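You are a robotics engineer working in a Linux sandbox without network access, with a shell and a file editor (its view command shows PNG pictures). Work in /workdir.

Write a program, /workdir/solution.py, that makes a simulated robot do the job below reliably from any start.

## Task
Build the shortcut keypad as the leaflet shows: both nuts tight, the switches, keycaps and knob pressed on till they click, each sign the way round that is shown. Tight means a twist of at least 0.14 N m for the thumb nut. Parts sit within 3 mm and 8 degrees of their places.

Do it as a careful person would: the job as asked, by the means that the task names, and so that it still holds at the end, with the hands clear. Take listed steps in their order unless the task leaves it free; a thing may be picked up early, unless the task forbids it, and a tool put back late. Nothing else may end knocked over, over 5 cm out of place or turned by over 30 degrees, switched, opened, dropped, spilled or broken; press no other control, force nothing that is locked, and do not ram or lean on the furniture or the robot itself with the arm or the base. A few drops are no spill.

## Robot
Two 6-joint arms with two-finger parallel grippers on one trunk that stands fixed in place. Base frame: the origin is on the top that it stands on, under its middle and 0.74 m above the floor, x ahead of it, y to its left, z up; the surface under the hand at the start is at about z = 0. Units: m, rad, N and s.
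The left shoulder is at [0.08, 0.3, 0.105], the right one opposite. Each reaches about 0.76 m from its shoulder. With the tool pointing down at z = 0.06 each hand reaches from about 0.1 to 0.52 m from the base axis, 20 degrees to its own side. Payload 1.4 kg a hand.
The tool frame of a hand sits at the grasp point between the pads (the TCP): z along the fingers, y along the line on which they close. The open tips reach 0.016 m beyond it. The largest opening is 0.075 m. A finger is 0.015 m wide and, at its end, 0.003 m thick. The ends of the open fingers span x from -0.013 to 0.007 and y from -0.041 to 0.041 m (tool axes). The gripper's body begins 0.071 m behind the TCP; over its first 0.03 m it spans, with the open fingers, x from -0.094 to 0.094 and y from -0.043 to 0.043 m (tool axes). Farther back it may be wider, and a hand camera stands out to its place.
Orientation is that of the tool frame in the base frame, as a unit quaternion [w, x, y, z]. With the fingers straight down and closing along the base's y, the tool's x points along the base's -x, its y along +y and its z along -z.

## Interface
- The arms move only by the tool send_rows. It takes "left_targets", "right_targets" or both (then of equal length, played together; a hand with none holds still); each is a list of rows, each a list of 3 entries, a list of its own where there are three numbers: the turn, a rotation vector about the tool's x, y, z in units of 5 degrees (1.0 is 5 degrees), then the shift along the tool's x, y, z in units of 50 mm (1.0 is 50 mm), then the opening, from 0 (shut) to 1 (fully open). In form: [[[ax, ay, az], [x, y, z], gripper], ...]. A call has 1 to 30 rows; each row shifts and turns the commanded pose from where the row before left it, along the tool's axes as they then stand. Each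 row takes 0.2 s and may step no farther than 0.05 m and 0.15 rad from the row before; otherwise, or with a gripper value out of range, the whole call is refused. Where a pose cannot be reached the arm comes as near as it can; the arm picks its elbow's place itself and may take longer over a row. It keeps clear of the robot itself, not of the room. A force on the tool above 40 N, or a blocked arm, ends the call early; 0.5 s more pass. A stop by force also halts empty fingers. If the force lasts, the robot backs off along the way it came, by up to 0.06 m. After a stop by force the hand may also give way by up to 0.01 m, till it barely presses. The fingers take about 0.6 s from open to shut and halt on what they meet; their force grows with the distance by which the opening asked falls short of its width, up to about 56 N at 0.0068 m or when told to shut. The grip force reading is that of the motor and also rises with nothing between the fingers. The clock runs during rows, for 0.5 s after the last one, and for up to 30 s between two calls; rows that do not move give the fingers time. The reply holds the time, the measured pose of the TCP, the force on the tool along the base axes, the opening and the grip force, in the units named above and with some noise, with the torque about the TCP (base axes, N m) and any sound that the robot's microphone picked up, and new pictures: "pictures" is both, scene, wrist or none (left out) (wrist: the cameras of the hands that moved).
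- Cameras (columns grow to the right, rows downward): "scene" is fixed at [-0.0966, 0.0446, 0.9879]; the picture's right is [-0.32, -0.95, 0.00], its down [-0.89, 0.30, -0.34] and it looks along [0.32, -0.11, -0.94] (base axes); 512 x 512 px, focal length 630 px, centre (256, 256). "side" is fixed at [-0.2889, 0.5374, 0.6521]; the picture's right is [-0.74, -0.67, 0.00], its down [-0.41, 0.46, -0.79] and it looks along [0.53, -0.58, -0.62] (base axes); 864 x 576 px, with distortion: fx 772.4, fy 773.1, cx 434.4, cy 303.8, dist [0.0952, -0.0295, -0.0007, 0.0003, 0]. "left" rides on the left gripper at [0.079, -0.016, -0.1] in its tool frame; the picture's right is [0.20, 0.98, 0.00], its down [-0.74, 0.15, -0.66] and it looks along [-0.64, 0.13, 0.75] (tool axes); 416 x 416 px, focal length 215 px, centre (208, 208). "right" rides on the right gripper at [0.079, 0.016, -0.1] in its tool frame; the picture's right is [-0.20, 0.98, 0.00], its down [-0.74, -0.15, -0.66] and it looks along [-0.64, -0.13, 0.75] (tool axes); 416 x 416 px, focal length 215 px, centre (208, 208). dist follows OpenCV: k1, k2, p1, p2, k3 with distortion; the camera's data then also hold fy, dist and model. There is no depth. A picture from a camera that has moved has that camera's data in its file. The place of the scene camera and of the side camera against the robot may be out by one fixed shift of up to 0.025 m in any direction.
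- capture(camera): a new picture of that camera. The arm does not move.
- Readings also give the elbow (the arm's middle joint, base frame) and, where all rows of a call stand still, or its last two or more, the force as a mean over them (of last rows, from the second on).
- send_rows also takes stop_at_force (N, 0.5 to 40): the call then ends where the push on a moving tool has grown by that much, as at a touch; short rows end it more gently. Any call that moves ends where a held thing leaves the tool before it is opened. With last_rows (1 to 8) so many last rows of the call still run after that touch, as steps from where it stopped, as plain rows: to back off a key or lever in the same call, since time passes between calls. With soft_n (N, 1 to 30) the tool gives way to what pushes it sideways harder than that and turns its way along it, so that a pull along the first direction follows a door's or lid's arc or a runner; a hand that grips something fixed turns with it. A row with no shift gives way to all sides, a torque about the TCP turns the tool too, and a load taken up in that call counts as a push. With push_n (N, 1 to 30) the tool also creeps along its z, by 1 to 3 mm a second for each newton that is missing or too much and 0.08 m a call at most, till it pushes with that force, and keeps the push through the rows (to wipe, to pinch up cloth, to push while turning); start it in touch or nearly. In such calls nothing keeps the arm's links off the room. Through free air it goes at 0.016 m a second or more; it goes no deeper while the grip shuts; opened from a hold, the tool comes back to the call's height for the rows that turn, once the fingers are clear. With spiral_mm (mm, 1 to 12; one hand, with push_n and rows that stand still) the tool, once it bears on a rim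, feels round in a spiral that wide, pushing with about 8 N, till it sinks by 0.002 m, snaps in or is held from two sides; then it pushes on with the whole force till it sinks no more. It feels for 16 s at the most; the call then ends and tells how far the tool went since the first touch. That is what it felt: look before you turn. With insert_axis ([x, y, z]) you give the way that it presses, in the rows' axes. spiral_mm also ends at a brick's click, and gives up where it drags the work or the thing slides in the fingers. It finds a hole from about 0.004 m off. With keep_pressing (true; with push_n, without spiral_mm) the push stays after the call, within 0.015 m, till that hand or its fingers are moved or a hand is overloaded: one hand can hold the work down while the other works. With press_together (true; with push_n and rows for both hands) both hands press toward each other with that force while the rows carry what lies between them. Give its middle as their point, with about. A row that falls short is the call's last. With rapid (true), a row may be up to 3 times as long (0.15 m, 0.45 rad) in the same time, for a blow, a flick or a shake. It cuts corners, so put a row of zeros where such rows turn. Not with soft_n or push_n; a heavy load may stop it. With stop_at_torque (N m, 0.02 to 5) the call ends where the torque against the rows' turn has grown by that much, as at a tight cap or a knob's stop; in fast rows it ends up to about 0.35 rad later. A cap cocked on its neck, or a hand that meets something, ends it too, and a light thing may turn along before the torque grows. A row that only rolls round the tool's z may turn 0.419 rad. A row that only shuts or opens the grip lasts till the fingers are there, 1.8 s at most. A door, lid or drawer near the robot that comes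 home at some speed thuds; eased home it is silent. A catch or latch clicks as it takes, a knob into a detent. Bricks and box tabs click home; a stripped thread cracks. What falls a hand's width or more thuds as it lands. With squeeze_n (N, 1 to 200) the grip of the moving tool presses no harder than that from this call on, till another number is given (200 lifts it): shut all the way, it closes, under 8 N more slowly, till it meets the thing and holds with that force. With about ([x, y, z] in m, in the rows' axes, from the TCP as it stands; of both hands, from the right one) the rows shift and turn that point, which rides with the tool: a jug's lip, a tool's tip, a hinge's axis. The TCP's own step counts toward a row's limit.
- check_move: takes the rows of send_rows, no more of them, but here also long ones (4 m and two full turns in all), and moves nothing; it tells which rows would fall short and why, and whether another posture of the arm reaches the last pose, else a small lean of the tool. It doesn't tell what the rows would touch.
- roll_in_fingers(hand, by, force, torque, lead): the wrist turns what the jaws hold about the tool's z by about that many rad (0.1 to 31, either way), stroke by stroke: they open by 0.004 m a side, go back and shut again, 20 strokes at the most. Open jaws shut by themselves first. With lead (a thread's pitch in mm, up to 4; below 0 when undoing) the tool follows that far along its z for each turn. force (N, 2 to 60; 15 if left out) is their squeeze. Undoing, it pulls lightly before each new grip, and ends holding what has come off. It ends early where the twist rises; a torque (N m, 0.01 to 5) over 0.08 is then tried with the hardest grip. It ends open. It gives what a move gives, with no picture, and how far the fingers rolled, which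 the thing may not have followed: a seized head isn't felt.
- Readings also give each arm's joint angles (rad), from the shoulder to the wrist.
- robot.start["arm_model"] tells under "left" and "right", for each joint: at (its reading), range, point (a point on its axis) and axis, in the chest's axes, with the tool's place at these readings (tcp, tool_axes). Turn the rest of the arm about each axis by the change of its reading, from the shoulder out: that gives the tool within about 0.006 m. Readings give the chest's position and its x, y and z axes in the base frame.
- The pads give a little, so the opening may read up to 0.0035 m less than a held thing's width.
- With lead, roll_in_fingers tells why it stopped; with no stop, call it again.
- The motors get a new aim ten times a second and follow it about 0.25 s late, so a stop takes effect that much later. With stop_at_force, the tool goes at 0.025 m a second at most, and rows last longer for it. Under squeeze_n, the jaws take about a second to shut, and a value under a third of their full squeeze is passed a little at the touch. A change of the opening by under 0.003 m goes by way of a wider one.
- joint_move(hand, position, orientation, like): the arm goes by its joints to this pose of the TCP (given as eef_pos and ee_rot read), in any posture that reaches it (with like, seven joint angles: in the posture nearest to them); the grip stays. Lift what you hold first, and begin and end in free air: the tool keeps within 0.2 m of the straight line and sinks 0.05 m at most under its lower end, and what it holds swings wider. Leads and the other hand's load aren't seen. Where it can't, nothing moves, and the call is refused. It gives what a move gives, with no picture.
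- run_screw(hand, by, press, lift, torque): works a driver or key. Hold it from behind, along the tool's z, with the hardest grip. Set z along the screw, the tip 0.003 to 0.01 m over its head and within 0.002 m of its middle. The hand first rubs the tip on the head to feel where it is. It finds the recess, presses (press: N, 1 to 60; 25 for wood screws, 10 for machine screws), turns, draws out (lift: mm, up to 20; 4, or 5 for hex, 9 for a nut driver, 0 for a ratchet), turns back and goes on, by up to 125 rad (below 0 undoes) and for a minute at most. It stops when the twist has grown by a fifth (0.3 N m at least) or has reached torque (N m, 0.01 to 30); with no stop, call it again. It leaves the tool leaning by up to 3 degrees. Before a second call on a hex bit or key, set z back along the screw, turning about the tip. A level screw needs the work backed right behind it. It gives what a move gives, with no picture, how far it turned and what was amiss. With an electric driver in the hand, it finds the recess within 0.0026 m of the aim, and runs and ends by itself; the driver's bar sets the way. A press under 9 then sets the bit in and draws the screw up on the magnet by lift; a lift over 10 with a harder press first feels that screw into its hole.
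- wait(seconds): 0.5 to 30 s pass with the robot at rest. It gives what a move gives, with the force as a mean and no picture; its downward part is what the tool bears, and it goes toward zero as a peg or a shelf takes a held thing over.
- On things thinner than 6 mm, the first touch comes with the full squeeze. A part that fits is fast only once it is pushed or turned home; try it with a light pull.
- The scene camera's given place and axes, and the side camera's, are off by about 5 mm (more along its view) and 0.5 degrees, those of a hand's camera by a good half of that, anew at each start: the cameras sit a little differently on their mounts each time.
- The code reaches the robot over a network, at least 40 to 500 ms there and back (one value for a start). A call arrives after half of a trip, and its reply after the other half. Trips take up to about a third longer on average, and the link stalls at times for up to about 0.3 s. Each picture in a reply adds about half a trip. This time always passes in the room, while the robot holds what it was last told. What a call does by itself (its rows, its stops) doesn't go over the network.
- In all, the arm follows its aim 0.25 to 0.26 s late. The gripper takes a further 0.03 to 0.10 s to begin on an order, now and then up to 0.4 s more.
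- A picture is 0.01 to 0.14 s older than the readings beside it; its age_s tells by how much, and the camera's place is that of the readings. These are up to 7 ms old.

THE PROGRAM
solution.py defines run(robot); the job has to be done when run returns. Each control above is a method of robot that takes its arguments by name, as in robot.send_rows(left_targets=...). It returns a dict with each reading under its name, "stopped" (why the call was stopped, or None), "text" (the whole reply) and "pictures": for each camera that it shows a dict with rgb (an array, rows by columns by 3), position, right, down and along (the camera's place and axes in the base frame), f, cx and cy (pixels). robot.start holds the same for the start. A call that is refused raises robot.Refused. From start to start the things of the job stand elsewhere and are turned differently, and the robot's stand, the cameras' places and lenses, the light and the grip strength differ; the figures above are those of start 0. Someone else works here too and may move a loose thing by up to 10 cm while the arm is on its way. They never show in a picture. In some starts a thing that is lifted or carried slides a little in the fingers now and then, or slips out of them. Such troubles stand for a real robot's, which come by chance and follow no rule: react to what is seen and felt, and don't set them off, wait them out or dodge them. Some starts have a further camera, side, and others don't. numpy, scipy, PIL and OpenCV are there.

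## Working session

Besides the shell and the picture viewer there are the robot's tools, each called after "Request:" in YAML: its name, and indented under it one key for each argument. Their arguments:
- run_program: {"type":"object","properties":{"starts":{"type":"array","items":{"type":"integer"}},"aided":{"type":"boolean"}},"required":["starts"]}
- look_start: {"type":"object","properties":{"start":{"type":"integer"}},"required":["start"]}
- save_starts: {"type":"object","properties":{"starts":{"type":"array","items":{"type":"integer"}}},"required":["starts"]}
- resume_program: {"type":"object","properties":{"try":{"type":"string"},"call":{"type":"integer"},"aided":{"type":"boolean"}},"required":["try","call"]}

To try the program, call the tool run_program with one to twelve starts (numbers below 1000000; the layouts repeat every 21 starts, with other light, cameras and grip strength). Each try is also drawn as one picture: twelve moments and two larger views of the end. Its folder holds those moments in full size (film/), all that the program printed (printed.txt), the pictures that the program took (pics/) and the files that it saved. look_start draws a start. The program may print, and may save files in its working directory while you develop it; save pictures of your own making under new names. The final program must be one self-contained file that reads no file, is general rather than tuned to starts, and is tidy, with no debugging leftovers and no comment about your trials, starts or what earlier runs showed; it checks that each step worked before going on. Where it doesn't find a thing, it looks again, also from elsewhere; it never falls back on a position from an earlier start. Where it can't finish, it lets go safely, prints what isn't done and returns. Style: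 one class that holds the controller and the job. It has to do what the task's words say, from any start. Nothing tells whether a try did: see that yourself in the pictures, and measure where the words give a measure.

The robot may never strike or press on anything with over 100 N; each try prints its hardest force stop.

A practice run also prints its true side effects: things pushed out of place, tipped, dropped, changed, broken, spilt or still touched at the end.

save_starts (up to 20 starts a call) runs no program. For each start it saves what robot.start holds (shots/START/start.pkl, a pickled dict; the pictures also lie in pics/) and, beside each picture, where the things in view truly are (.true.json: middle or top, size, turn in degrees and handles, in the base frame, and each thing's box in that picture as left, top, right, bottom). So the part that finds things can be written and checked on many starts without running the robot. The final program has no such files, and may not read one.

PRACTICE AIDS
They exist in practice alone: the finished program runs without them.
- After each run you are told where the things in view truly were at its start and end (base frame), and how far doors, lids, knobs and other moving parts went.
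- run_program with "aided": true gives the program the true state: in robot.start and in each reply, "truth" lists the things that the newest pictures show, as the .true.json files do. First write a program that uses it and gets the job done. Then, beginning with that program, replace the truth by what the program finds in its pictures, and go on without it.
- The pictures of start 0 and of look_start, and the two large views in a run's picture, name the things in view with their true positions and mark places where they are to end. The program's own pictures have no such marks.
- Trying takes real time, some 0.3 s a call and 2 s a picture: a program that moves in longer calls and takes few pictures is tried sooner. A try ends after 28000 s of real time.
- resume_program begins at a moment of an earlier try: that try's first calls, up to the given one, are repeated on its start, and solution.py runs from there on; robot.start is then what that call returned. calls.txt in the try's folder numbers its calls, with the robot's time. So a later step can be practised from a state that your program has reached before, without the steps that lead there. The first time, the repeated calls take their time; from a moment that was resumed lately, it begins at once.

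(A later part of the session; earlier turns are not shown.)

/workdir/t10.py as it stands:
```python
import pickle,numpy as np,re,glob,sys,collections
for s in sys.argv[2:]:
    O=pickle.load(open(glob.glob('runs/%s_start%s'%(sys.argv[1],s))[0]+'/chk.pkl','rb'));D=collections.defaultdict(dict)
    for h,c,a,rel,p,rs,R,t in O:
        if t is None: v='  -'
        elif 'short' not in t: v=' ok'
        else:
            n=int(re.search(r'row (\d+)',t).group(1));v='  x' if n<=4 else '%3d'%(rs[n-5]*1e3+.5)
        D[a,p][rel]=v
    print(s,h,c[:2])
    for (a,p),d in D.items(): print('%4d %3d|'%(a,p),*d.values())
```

Request:
run_program:
  starts: [2,4]

```text
start 2: the program ran to its end; ended at 101 s after 609 calls; force stops 0; side effects: none; picture: runs/031_start2/film.png
truly, at the start (base frame, m): keypad base middle [0.234, -0.091, 0.019], turned -98.0 degrees; circuit board middle [0.354, -0.097, 0.019], turned -87.0 degrees; switch plate middle [0.45, -0.099, 0.012], turned -83.0 degrees; thumb nut middle [0.293, 0.19, 0.007], turned 117.0 degrees; thumb nut middle [0.172, 0.1, 0.007], turned -40.0 degrees; red key switch middle [0.343, 0.067, 0.008], turned 141.0 degrees; blue key switch middle [0.152, -0.017, 0.008], turned 84.0 degrees; yellow key switch middle [0.224, 0.099, 0.008], turned 83.0 degrees; green key switch middle [0.44, 0.115, 0.008], turned 96.0 degrees; brown key switch middle [0.329, 0.243, 0.008], turned 48.0 degrees; teal keycap middle [0.147, -0.178, 0.006], turned 31.0 degrees; orange keycap middle [0.207, -0.33, 0.006], turned 109.0 degrees; purple keycap middle [0.094, -0.134, 0.006], turned 49.0 degrees; pink keycap middle [0.428, -0.251, 0.006], turned 31.0 degrees; cream keycap middle [0.338, -0.415, 0.006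], turned -48.0 degrees; knurled knob middle [0.3, -0.303, 0.009], turned -97.0 degrees
truly, at the end (base frame, m): keypad base middle [0.234, -0.091, 0.019], turned -98.0 degrees; circuit board middle [0.354, -0.097, 0.019], turned -87.0 degrees; switch plate middle [0.45, -0.099, 0.012], turned -83.0 degrees; thumb nut middle [0.293, 0.19, 0.007], turned 117.0 degrees; thumb nut middle [0.172, 0.1, 0.007], turned -40.0 degrees; red key switch middle [0.343, 0.067, 0.008], turned 141.0 degrees; blue key switch middle [0.152, -0.017, 0.008], turned 84.0 degrees; yellow key switch middle [0.224, 0.099, 0.008], turned 83.0 degrees; green key switch middle [0.44, 0.115, 0.008], turned 96.0 degrees; brown key switch middle [0.329, 0.243, 0.008], turned 48.0 degrees; teal keycap middle [0.147, -0.178, 0.006], turned 31.0 degrees; orange keycap middle [0.207, -0.33, 0.006], turned 109.0 degrees; purple keycap middle [0.094, -0.134, 0.006], turned 49.0 degrees; pink keycap middle [0.428, -0.251, 0.006], turned 31.0 degrees; cream keycap middle [0.338, -0.415, 0.006], turned -48.0 degrees; knurled knob middle [0.3, -0.303, 0.009], turned -97.0 degrees

start 4: the program ran to its end; ended at 66 s after 372 calls; force stops 0; side effects: none; picture: runs/031_start4/film.png
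truly, at the start (base frame, m): keypad base middle [0.197, -0.121, 0.019], turned -1.0 degrees; circuit board middle [0.377, 0.032, 0.015], turned -106.0 degrees; switch plate middle [0.419, -0.099, 0.012], turned -89.0 degrees; thumb nut middle [0.237, 0.086, 0.007], turned 18.0 degrees; thumb nut middle [0.295, 0.24, 0.007], turned 139.0 degrees; red key switch middle [0.125, -0.007, 0.008], turned 159.0 degrees; blue key switch middle [0.282, -0.271, 0.008], turned -159.0 degrees; yellow key switch middle [0.288, -0.045, 0.008], turned -152.0 degrees; green key switch middle [0.107, 0.137, 0.008], turned 30.0 degrees; brown key switch middle [0.298, 0.002, 0.008], turned 175.0 degrees; teal keycap middle [0.123, -0.385, 0.006], turned 31.0 degrees; orange keycap middle [0.171, -0.305, 0.006], turned -69.0 degrees; purple keycap middle [0.247, -0.031, 0.006], turned -33.0 degrees; pink keycap middle [0.144, -0.261, 0.006], turned -88.0 degrees; cream keycap middle [0.178, -0.216, 0.006], turned 90.0 degrees; knurled knob middle [0.225, -0.36, 0.009], turned -159.0 degrees
truly, at the end (base frame, m): keypad base middle [0.197, -0.121, 0.019], turned -1.0 degrees; circuit board middle [0.377, 0.032, 0.015], turned -106.0 degrees; switch plate middle [0.419, -0.099, 0.012], turned -89.0 degrees; thumb nut middle [0.237, 0.086, 0.007], turned 18.0 degrees; thumb nut middle [0.295, 0.24, 0.007], turned 139.0 degrees; red key switch middle [0.125, -0.007, 0.008], turned 159.0 degrees; blue key switch middle [0.282, -0.271, 0.008], turned -159.0 degrees; yellow key switch middle [0.288, -0.045, 0.008], turned -152.0 degrees; green key switch middle [0.107, 0.137, 0.008], turned 30.0 degrees; brown key switch middle [0.298, 0.002, 0.008], turned 175.0 degrees; teal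 keycap middle [0.123, -0.385, 0.006], turned 31.0 degrees; orange keycap middle [0.171, -0.305, 0.006], turned -69.0 degrees; purple keycap middle [0.247, -0.031, 0.006], turned -33.0 degrees; pink keycap middle [0.144, -0.261, 0.006], turned -88.0 degrees; cream keycap middle [0.178, -0.216, 0.006], turned 90.0 degrees; knurled knob middle [0.225, -0.36, 0.009], turned -159.0 degrees
```

```bash
cd /workdir; python3 t10.py 031 2 4
```

```text
2 left (np.float64(0.06), np.float64(0.3))
-118 -30|   -   - 146 140 176   x   x   x   x   x 140 128 128 128   x
-118 -15|   - 134 134 122 128 176   x   x   x 134 134 134 128 134 140
-118   0| 134 128 122   x   x   x   x   x   x   x   x   x   x   x 152
-118  15| 128   x   x   x   x   x   x   x   x   x   x   x   x 140 158
-118  30|   x   x   x   x   x   x   x   x   x   x   x   x   x   x 158
-118  40|   x   x   x   x   x   x   x   x   x   x   x   x   x   x 158
 -90 -30|   -   - 158 164 158 170   x   x   x   x 164 164 152   x   x
 -90 -15|   - 146 152 152 146 176 194 194 158 140 152 152 152 146 152
 -90   0| 152   x   x   x   x   x   x   x 134 134 140 146 152 152 152
 -90  15| 152   x   x   x   x   x   x   x   x 128 134 140 146 152 152
 -90  30| 152   x   x   x   x   x   x   x   x 122 128 134 140 152 158
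 -90  40|   x   x   x   x   x   x   x   x   x 122 128 134 140 146 158
 -60 -30|   - 134 128 134 146 170   x   x   x 188 134 146 146 146   x
 -60 -15|   - 140 134 134 140 176 194 194 164 122 116 128 134 140 134
 -60   0| 152 140 134 134 134 158 164 164 134 104  98 110 122 134 134
 -60  15| 158 140 134 134 128 140 140 134 110  98  92 104 116 122 134
 -60  30|   x 194 170 128 122 116 110 110  98  98  92  98 104 116 128
 -60  40|   x   x 200 158 122 116 110 104  98  92  92  92 104 116 122
 -45 -30|   - 116 110 122 122 170   x   x   x 194 128 128 128 128   x
 -45 -15| 128 122 116 116 128 176 194 200 164 122 110 122 116 116 122
 -45   0| 146 128 116 116 128 158 164 164 140 104  98 104 116 116 116
 -45  15| 152 134 122 116 128 140 140 134 110  86  80  92  98 110 116
 -45  30| 152 140 122 116 110 110 110 104  92  74  68  68  86  98 110
 -45  40| 152 140 128 116 104  98  92   -   -  74  68  68  74  86 104
 -20 -30|   - 110 116 122 122 170   x   x 188 176 140 128 116 110   x
 -20 -15| 116 110 110 116 128 176 194 194 164 122 116 116 116 116 116
 -20   0| 116 110 110 104 128 158 164 164 140 104  98 104 110 116 116
 -20  15| 134 110  98  98 128 140 140 134 110  86  80  92  98 110 116
 -20  30| 134 116  98 110 110 110 110 104  92  74  62  68  86  98 110
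 -20  40| 134 116  98 104  98  92   -   -   -   -  56  62  68  86 104
  20 -30|   x 110 110 122 164 182   x   x 182 128 128 128 122 110   -
  20 -15| 116 110 110 116 122 176 194 194 170 128 110 116 116 116 116
  20   0| 116 110 110 104 122 158 164 164 140 110  98 104 110 116 116
  20  15| 110 104  98  98 122 140 140 134 110  86  74  86  98 110 128
  20  30| 104  92  92 104 110 110 110 104  92  74  74  80  92 110 128
  20  40|  98  92  98 104  98   -   -   -   -  68  74  80  98 110 128
  55 -30|   x 134 140 134 164   x   x   x 182 140 134 122 122 122   -
  55 -15| 128 128 128 110 122 176 194 194 164 128 128 122 122 128 134
  55   0| 122 122 110 104 122 158 164 164 140 122 122 122 122 134 146
  55  15| 122 110  98  98 122 140 140 134 116 116 122 122 128 134 152
  55  30| 110 104  92 104 110 110 110 104 104 110 116 122 128 140 152
  55  40| 110  98  98  98  98  92   -  98 104 110 110 122 128 140 152
4 left (np.float64(0.0), np.float64(0.0))
 -80 -30|   -   x   x   x   x   x   x   x   x   x   x   x   x   x   x
 -80 -15|   x   x   x   x   x   x   x   x   x   x   x   x   x   x   x
 -80   0|   x   x   x   x   x   x   x   -   -   -   x   x   x   x   x
 -80  15|   x   x   x   -   -   -   -   -   -   -   -   -   -   x   x
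 -80  30|   x   x   x   -   -   -   -   -   -   -   -   -   -   -   x
 -55 -30|   -  86  86  80  86  92  92  92 164   x 158  86  92  92  92
 -55 -15|   -  92  86  86  86  86  86  80 140 158 134  74  80  86  86
 -55   0| 122 104  92   x   x   x  80   x   x   x 104  68  74  80  86
 -55  15| 146 116   x   x   -   -   -   -   -   -   -   -   -  74  80
 -55  30| 158 146   x   -   -   -   -   -   -   -   -   -   -   -  74
 -20 -30|   -   -  86  86  80  86  86  92  92  92 164   x 158  86  92
 -20 -15|   - 116 110  92  86  86  86  86  86  80 140 152 134  74  80
 -20   0|   - 134 122 104  92  86  86  80  80  74 104 116  92  68  74
 -20  15| 158 164 152 116  92  86  80  80   -   -  74  74  62  62  68
 -20  30|   x   x 158 122  92   -   -   -   -   -   -   -   -  62  68
  15 -30|   -   -  74  80  86  86  86  86  86  92  92  92 146   x 170
  15 -15|   -   - 104 110 116  98  92  86  86  86  86  80 134 158 146
  15   0|   - 128 128 134 128 104  98  86  86  86  80  74 104 116  92
  15  15|   - 164 158 164 158 122  98  86  86  80  74  68  74  74  62
  15  30| 170   x   x   x 170 128 104  86   -   -   -  68  62  62  ok
  55 -30|   -   -   -  86  80  74 164   x   x   x   x   x 110 122 128
  55 -15|   -   - 104 116 110 104 170   x   x   x  86  86  86  86  80
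  55   0|   - 122 128 134 134 128 134 128 104  98  86  86  86  80  80
  55  15|   x   x 158   x   x 152 164 158 128  98  86  86  80  74  74
  55  30|   x 110   x   x   x   x   x 170 134 104  86  86  80  74  68
  80 -30|   -   -   -   x   x   x   x   x   x   x   x   x   x   x   x
  80 -15|   -   x   x   x   x   x   x   x   x   x   x   x   x   x   x
  80   0|   x   x   x   x   x   x   x   x   x   x   x   x   x   x   x
  80  15|   x   x   x   x   x   x   x   x   x 164 140   x   x   x   x
  80  30|   x   x   x   x   x   x   x   x   x   x 140 110   x   x   x
```

```bash
cd /workdir; ls
```

```text
__pycache__
base.py
cal0.pkl
calib0.py
ctl.py
dev.py
e1.py
e2.py
hard.pkl
last.py
lg.py
lg2.py
mont.py
o.txt
pics
runs
shots
solution.py
start0
t1.py
t10.py
t2.py
t3.py
t4.py
t5.py
t6.py
t7.py
t8.py
t9.py
truth.py
view
views0.pkl
vis0.py
```

```bash
cd /workdir; cat base.py; echo ------; cat ctl.py
```

```text
import numpy as np, pickle, os, time
from scipy.spatial.transform import Rotation as Rot
def rv(v): return Rot.from_rotvec(v).as_matrix()
def logR(R): return Rot.from_matrix(R).as_rotvec()
def mk(R,p):
    T=np.eye(4);T[:3,:3]=R;T[:3,3]=p;return T
def inv(T): return mk(T[:3,:3].T,-T[:3,:3].T@T[:3,3])
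DOWN=np.diag([-1.,1,-1])
def down(yaw,pitch=0): return rv([0,0,np.radians(yaw)])@DOWN@rv([0,np.radians(pitch),0])
def pose(r,h):
    w,x,y,z=r[h+'_ee_rot']; return mk(Rot.from_quat([x,y,z,w]).as_matrix(),r[h+'_eef_pos'])
class X:
    def __init__(s,robot):
        s.r=robot; s.last=robot.start; s.log=[('start',None,robot.start)]
        s.cmd={h:pose(s.last,h) for h in('left','right')}; s.g={'left':1.,'right':1.}
    def call(s,name,**k):
        t=time.time()
        r=getattr(s.r,name)(**k); s.log.append((name,k,r,{h:s.cmd[h].copy() for h in s.cmd},time.time()-t))
        if 'left_eef_pos' in r: s.last=r
        return r
    def rows(s,h,T,step=.03,turn=.12,n=None):
        A=s.cmd[h]; d=T[:3,3]-A[:3,3]; w=logR(A[:3,:3].T@T[:3,:3])
        n=n or max(1,int(np.ceil(max(np.linalg.norm(d)/step,np.linalg.norm(w)/turn))))
        out=[];R=A[:3,:3]
        for i in range(n):
            out.append([(w/n/np.radians(5)).tolist(),(R.T@d/n/.05).tolist(),s.g[h]]); R=R@rv(w/n)
        s.cmd[h]=T.copy(); return out
    def go(s,h,p,R=None,still=0,step=.03,n=None,**k):
        T=mk(s.cmd[h][:3,:3] if R is None else R,p)
        rows=s.rows(h,T,step,n=n)+[[[0,0,0],[0,0,0],s.g[h]]]*still
        while len(rows)>30:
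            s.call('send_rows',**{h+'_targets':rows[:30]}); rows=rows[30:]
        r=s.call('send_rows',**{h+'_targets':rows},**k)
        s.show(h); return r
    def show(s,h):
        r=s.last;M=pose(r,h);C=s.cmd[h]
        print(h,'t%.1f'%r['clock'],'cmd',C[:3,3].round(4),'err mm',((M[:3,3]-C[:3,3])*1e3).round(1),'deg',np.degrees(logR(M[:3,:3]@C[:3,:3].T)).round(2),'F',r[h+'_wrist_force'],'q',r[h+'_joint angles'],r['stopped'])
    def grip(s,h,g,**k):
        s.g[h]=g; return s.call('send_rows',**{h+'_targets':[[[0,0,0],[0,0,0],g]]},**k)
    def save(s): pickle.dump(s.log,open('log.pkl','wb'))
IDX=[0,1,3,4,5,6]
class Kin:
    def __init__(s,start,h):
        m=start['arm_model'][h]; c=np.array([0,0,.105])
        s.at=np.array(m['at'])[IDX]; s.lim=np.array(m['range'])[IDX]
        s.pt=np.array(m['point'])[IDX]+c; s.ax=np.array(m['axis'])[IDX]; s.ax/=np.linalg.norm(s.ax,axis=1)[:,None]
        s.T0=mk(Rot.from_matrix(np.array(m['tool_axes']).T).as_matrix(),np.array(m['tcp'])+c)
    def fk(s,q,jac=False):
        Rs=Rot.from_rotvec(s.ax*(q-s.at)[:,None]).as_matrix(); R=np.eye(3);p=np.zeros(3);A=[];P=[]
        for i in range(6):
            A.append(R@s.ax[i]);P.append(R@s.pt[i]+p)
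            p=p+R@(s.pt[i]-Rs[i]@s.pt[i]);R=R@Rs[i]
        T=mk(R,p)@s.T0
        if not jac: return T
        A=np.array(A);P=np.array(P)
        return T,np.vstack([np.cross(A,T[:3,3]-P).T,A.T]),A,P
    def ik(s,T,q=None):
        if q is None:
            w=T[:3,3]-.166*T[:3,2]-.044*T[:3,0]; az=np.arctan2(w[1]-s.pt[0,1],w[0]-s.pt[0,0]); sg=s.ax[0,2]
            yaw=np.arctan2(-T[0,1],T[1,1]); d=(az-yaw+np.pi)%(2*np.pi)-np.pi
            q=np.array([az*sg,.3,1.6,1.2,1.57,d*sg])
        q=q.copy()
        for i in range(40):
            M,J,_,_=s.fk(q,True); e=np.r_[T[:3,3]-M[:3,3],logR(T[:3,:3]@M[:3,:3].T)]
            if np.abs(e).max()<1e-7: return q
            d=np.linalg.solve(J.T@J+1e-8*np.eye(6),J.T@e); q+=d*min(1,.5/np.abs(d).max())
        return None
    def margin(s,q): return -9 if q is None else np.minimum(q-s.lim[:,0],s.lim[:,1]-q).min()
def jq(r,h): return np.array(r[h+'_joint angles'])[IDX]
class Y(X):
    def __init__(s,robot):
        super().__init__(robot); s.k={h:Kin(robot.start,h) for h in s.cmd}
        for h in s.cmd: s.cmd[h]=s.k[h].fk(s.k[h].at)
    def goj(s,h,p,R,still=0,show=True,**k):
        K=s.k[h];q0=K.ik(s.cmd[h],jq(s.last,h));q1=K.ik(mk(R,p))
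        if K.margin(q1)<.04: print('unreachable',p);return None
        n=1
        while True:
            Ts=[K.fk(q0+(q1-q0)*i/n) for i in range(n+1)]
            if all(np.linalg.norm(a[:3,3]-b[:3,3])<.04 and np.linalg.norm(logR(a[:3,:3].T@b[:3,:3]))<.14 for a,b in zip(Ts,Ts[1:])):break
            n+=1
        rows=sum([s.rows(h,T,n=1) for T in Ts[1:]],[])+[[[0,0,0],[0,0,0],s.g[h]]]*still
        while len(rows)>30:
            s.call('send_rows',**{h+'_targets':rows[:30]}); rows=rows[30:]
        r=s.call('send_rows',**{h+'_targets':rows},**k)
        if show: s.show(h)
        return r
def qest(K,r,h):
    q=jq(r,h);M=pose(r,h);T,J,_,_=K.fk(q,True);e=np.r_[M[:3,3]-T[:3,3],logR(M[:3,:3]@T[:3,:3].T)];W=np.r_[[1/5e-5]*3,[1/6e-4]*3]
    A=J*W[:,None];return q+np.linalg.solve(A.T@A+np.eye(6)/5e-4**2,A.T@(e*W))
------
from dev import *
KIN=np.array([3.5,7,4.5,5,5,5])*1e-3;STAT=np.array([8,18,10,13,13,13])*1e-3;LASH=np.array([2.2,0,0,0,0,0])*1e-3
class C(Z):
    def init(s,h):
        s.h=h;s.K=s.k[h];s.qm=qest(s.K,s.last,h);s.ql=s.qm.copy();c=s.K.ik(s.cmd[h],s.qm);s.qc=s.qm+np.clip(c-s.qm,-STAT,STAT);s.cmd[h]=s.K.fk(s.qc)
    def path(s,qs,free=True,**k):
        h=s.h;K=s.K;rows=sum([s.rows(h,K.fk(q),n=1) for q in qs],[]);s.call('send_rows',**{h+'_targets':rows},**k)
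        q=qest(K,s.last,h);d=q-s.qm;s.qm=q;s.ql=np.clip(s.ql,q-LASH,q+LASH);lag=qs[-1]-q
        if s.last['stopped']: lag=lag*0
        elif free:
            mv=abs(d)>.003+2*LASH
            lag=np.clip(lag,np.where(mv&(d>0),.3*KIN,-STAT),np.where(mv&(d<0),-.3*KIN,STAT))
        s.qc=q+lag;s.cmd[h]=K.fk(s.qc)
    def fk(s,q): return tool(s.K,CAL[s.h][0],q)
    def move(s,T,**k):
        K=s.K;q1=K.ik(s.read_for(s.h,T));d=q1-s.ql;q1=q1+np.tanh(d/.01)*(KIN+LASH);q0=s.qc;n=1
        while True:
            qs=[q0+(q1-q0)*i/n for i in range(n+1)];Ts=[K.fk(q) for q in qs]
            if all(np.linalg.norm(a[:3,3]-b[:3,3])<.04 and np.linalg.norm(logR(a[:3,:3].T@b[:3,:3]))<.14 for a,b in zip(Ts,Ts[1:])):break
            n+=1
        s.path(qs[1:],**k);return (s.fk(s.ql)-T)[:3,3]*1e3
    def land(s,z):
        q=s.ql.copy()
        for i in range(3): q[1]+=(z-s.fk(q)[2,3])/s.K.fk(q,True)[1][2,1]
        return q
    def hover(s,T,up):
        q=s.K.ik(s.read_for(s.h,T));q[1]+=up/s.K.fk(q,True)[1][2,1];return s.fk(q)
    def trim(s,p,tol=.0003,n=10):
        for i in range(n+1):
            q=s.land(p[2]);J=s.K.fk(q,True)[1];d=np.zeros(6);d[:3]=np.linalg.solve(J[:3,:3],p-s.fk(q)[:3,3]);d[1]=0
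            mv=abs(d)*np.linalg.norm(J[:2],axis=0)>tol
            if not mv.any() or i==n: break
            sg=np.sign(d);lag=s.qc-s.qm;gap=sg*(s.ql+sg*LASH-s.qm)
            lag=np.where(mv,sg*np.maximum(sg*lag+np.maximum(.6*abs(d),.0012),KIN+gap+abs(d)),lag*np.array([1,.3,.3,.3,.3,.3]))
            s.path([s.qm+lag])
        return i,(s.fk(q)[:2,3]-p[:2])*1e3
    def sink(s,z,over=0,n=2,**k):
        lag=(s.qc-s.qm)*np.array([.6,1,0,.3,.3,.3]);q0=s.qm+lag;q1=q0.copy();q1[1]=s.land(z-over)[1]+KIN[1]*np.sign(s.land(z-over)[1]-s.ql[1])
        s.path([q0]+[q0+(q1-q0)*(i+1)/n for i in range(n)],**k)
def tpos(x,name,near=None):
    x.pic(x.h);T=[t for t in x.log[-1][2]['truth'] if t['name'].startswith(name)]
    t=T[0] if near is None else min(T,key=lambda t:np.linalg.norm(np.array(t['centre'][:2])-near[:2]));return np.array(t['centre']),t['yaw']
def grab(x,name,near,z,g=.45,sq=20,fold=90,pref=None):
    h=x.h;az=np.degrees(np.arctan2(near[1]-(.3 if h=='left' else -.3),near[0]-.06));x.g[h]=g
    T=x.fk(x.ql);T[2,3]=.085;x.move(T)
    x.move(mk(down(az),[*near,.07]));p,yaw=tpos(x,name,near)
    pref=az if pref is None else pref
    yaw=pref+(yaw-pref+fold/2)%fold-fold/2;R=down(yaw);T=mk(R,[*p[:2],z])
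    x.move(x.hover(T,.03));x.pic(h);x.move(x.hover(T,.008));x.trim(T[:3,3],.0007);x.sink(z);x.pic(h)
    x.grip(h,0,squeeze_n=sq);rep(x,h,'grip');x.move(mk(R,[*p[:2],.075]));print(tpos(x,name,p))
def press(x,dz,n=3,**k):
    T=x.cmd[x.h].copy();qs=[]
    for i in range(n): T[2,3]-=dz/n;qs.append(x.K.ik(T,x.qc))
    x.path(qs,free=False,**k)
def probe(x,name,goal,R,z,offs,over,stop):
    T=mk(R,[*goal,z]);x.move(mk(R,[*goal,.08]));x.move(x.hover(T,.014));ds=[]
    for i in range(3):
        x.move(x.hover(mk(R,[*(goal+i*np.array([.0007,.0013])),z]),.014-.002*i));ds.append(tpos(x,name)[0]-x.fk(x.ql)[:3,3]);print('inhand',(ds[-1]*1e3).round(1))
    d=np.mean(ds,0)[:2]
    for o in offs:
        p=np.r_[goal-d+np.array(o)*1e-3,z];x.move(x.hover(mk(R,p),.012));x.move(x.hover(mk(R,p),.006));x.trim(p);x.sink(z,.003,free=False)
        s='%s n%d'%(o,len(x.log)-1)
        for dz in [0]+over:
            if dz: press(x,dz)
            F=x.fk(x.ql);s+=' | %s %.0fN %s'%(((F[:3,3]-np.r_[goal-d,0])*1e3).round(1),x.last[x.h+'_wrist_force'][2],x.last.get('heard',''))
        print(s,tpos(x,name))
        if F[2,3]<stop or 'snap' in s or 'click' in s: break
def st(x,tag,*names):
    F=x.fk(x.ql);r=x.last;s='%s n%d %s lag %s F%s g%.1f %s'%(tag,len(x.log)-1,(F[:3,3]*1e3).round(1),((x.cmd[x.h]-x.K.fk(x.qm))[:3,3]*1e3).round(),r[x.h+'_wrist_force'],r[x.h+'_finger_gap']*1e3,r.get('heard',''))
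    if names:
        x.pic(x.h)
        for n in names: s+=' '+str(tr(x,n)[:1])
    print(s)
def grab2(x,name,near,z,shift=(0,0),g=.45,sq=20,fold=90,pref=None):
    h=x.h;az=np.degrees(np.arctan2(near[1]-(.3 if h=='left' else -.3),near[0]-.06));x.g[h]=g
    T=x.fk(x.ql);T[2,3]=.075;x.move(T)
    x.move(mk(down(az),[*near,.07]))
    for k in range(3):
        p,yaw=tpos(x,name,near);pref=az if pref is None else pref
        yaw=pref+(yaw-pref+fold/2)%fold-fold/2;R=down(yaw);T=mk(R,[*(p[:2]+shift),z])
        x.move(x.hover(T,.03))
        if np.linalg.norm(tpos(x,name,p)[0]-p)<.002: break
    x.move(x.hover(T,.008));x.trim(T[:3,3],.0007);x.sink(z);x.pic(h)
    x.grip(h,0,squeeze_n=sq);rep(x,h,'grip');x.move(mk(R,[*p[:2],.075]))
def poke(x,p,R,*names):
    x.g[x.h]=0;x.move(x.hover(mk(R,p),.02));x.move(x.hover(mk(R,p),.006));x.trim(np.array(p),.0005);x.sink(p[2],.002,free=False);st(x,'touch',*names)
    for i in range(2): press(x,.01,2);st(x,'press',*names)
    for i in range(2): press(x,-.018,2);st(x,'ease',*names)
```

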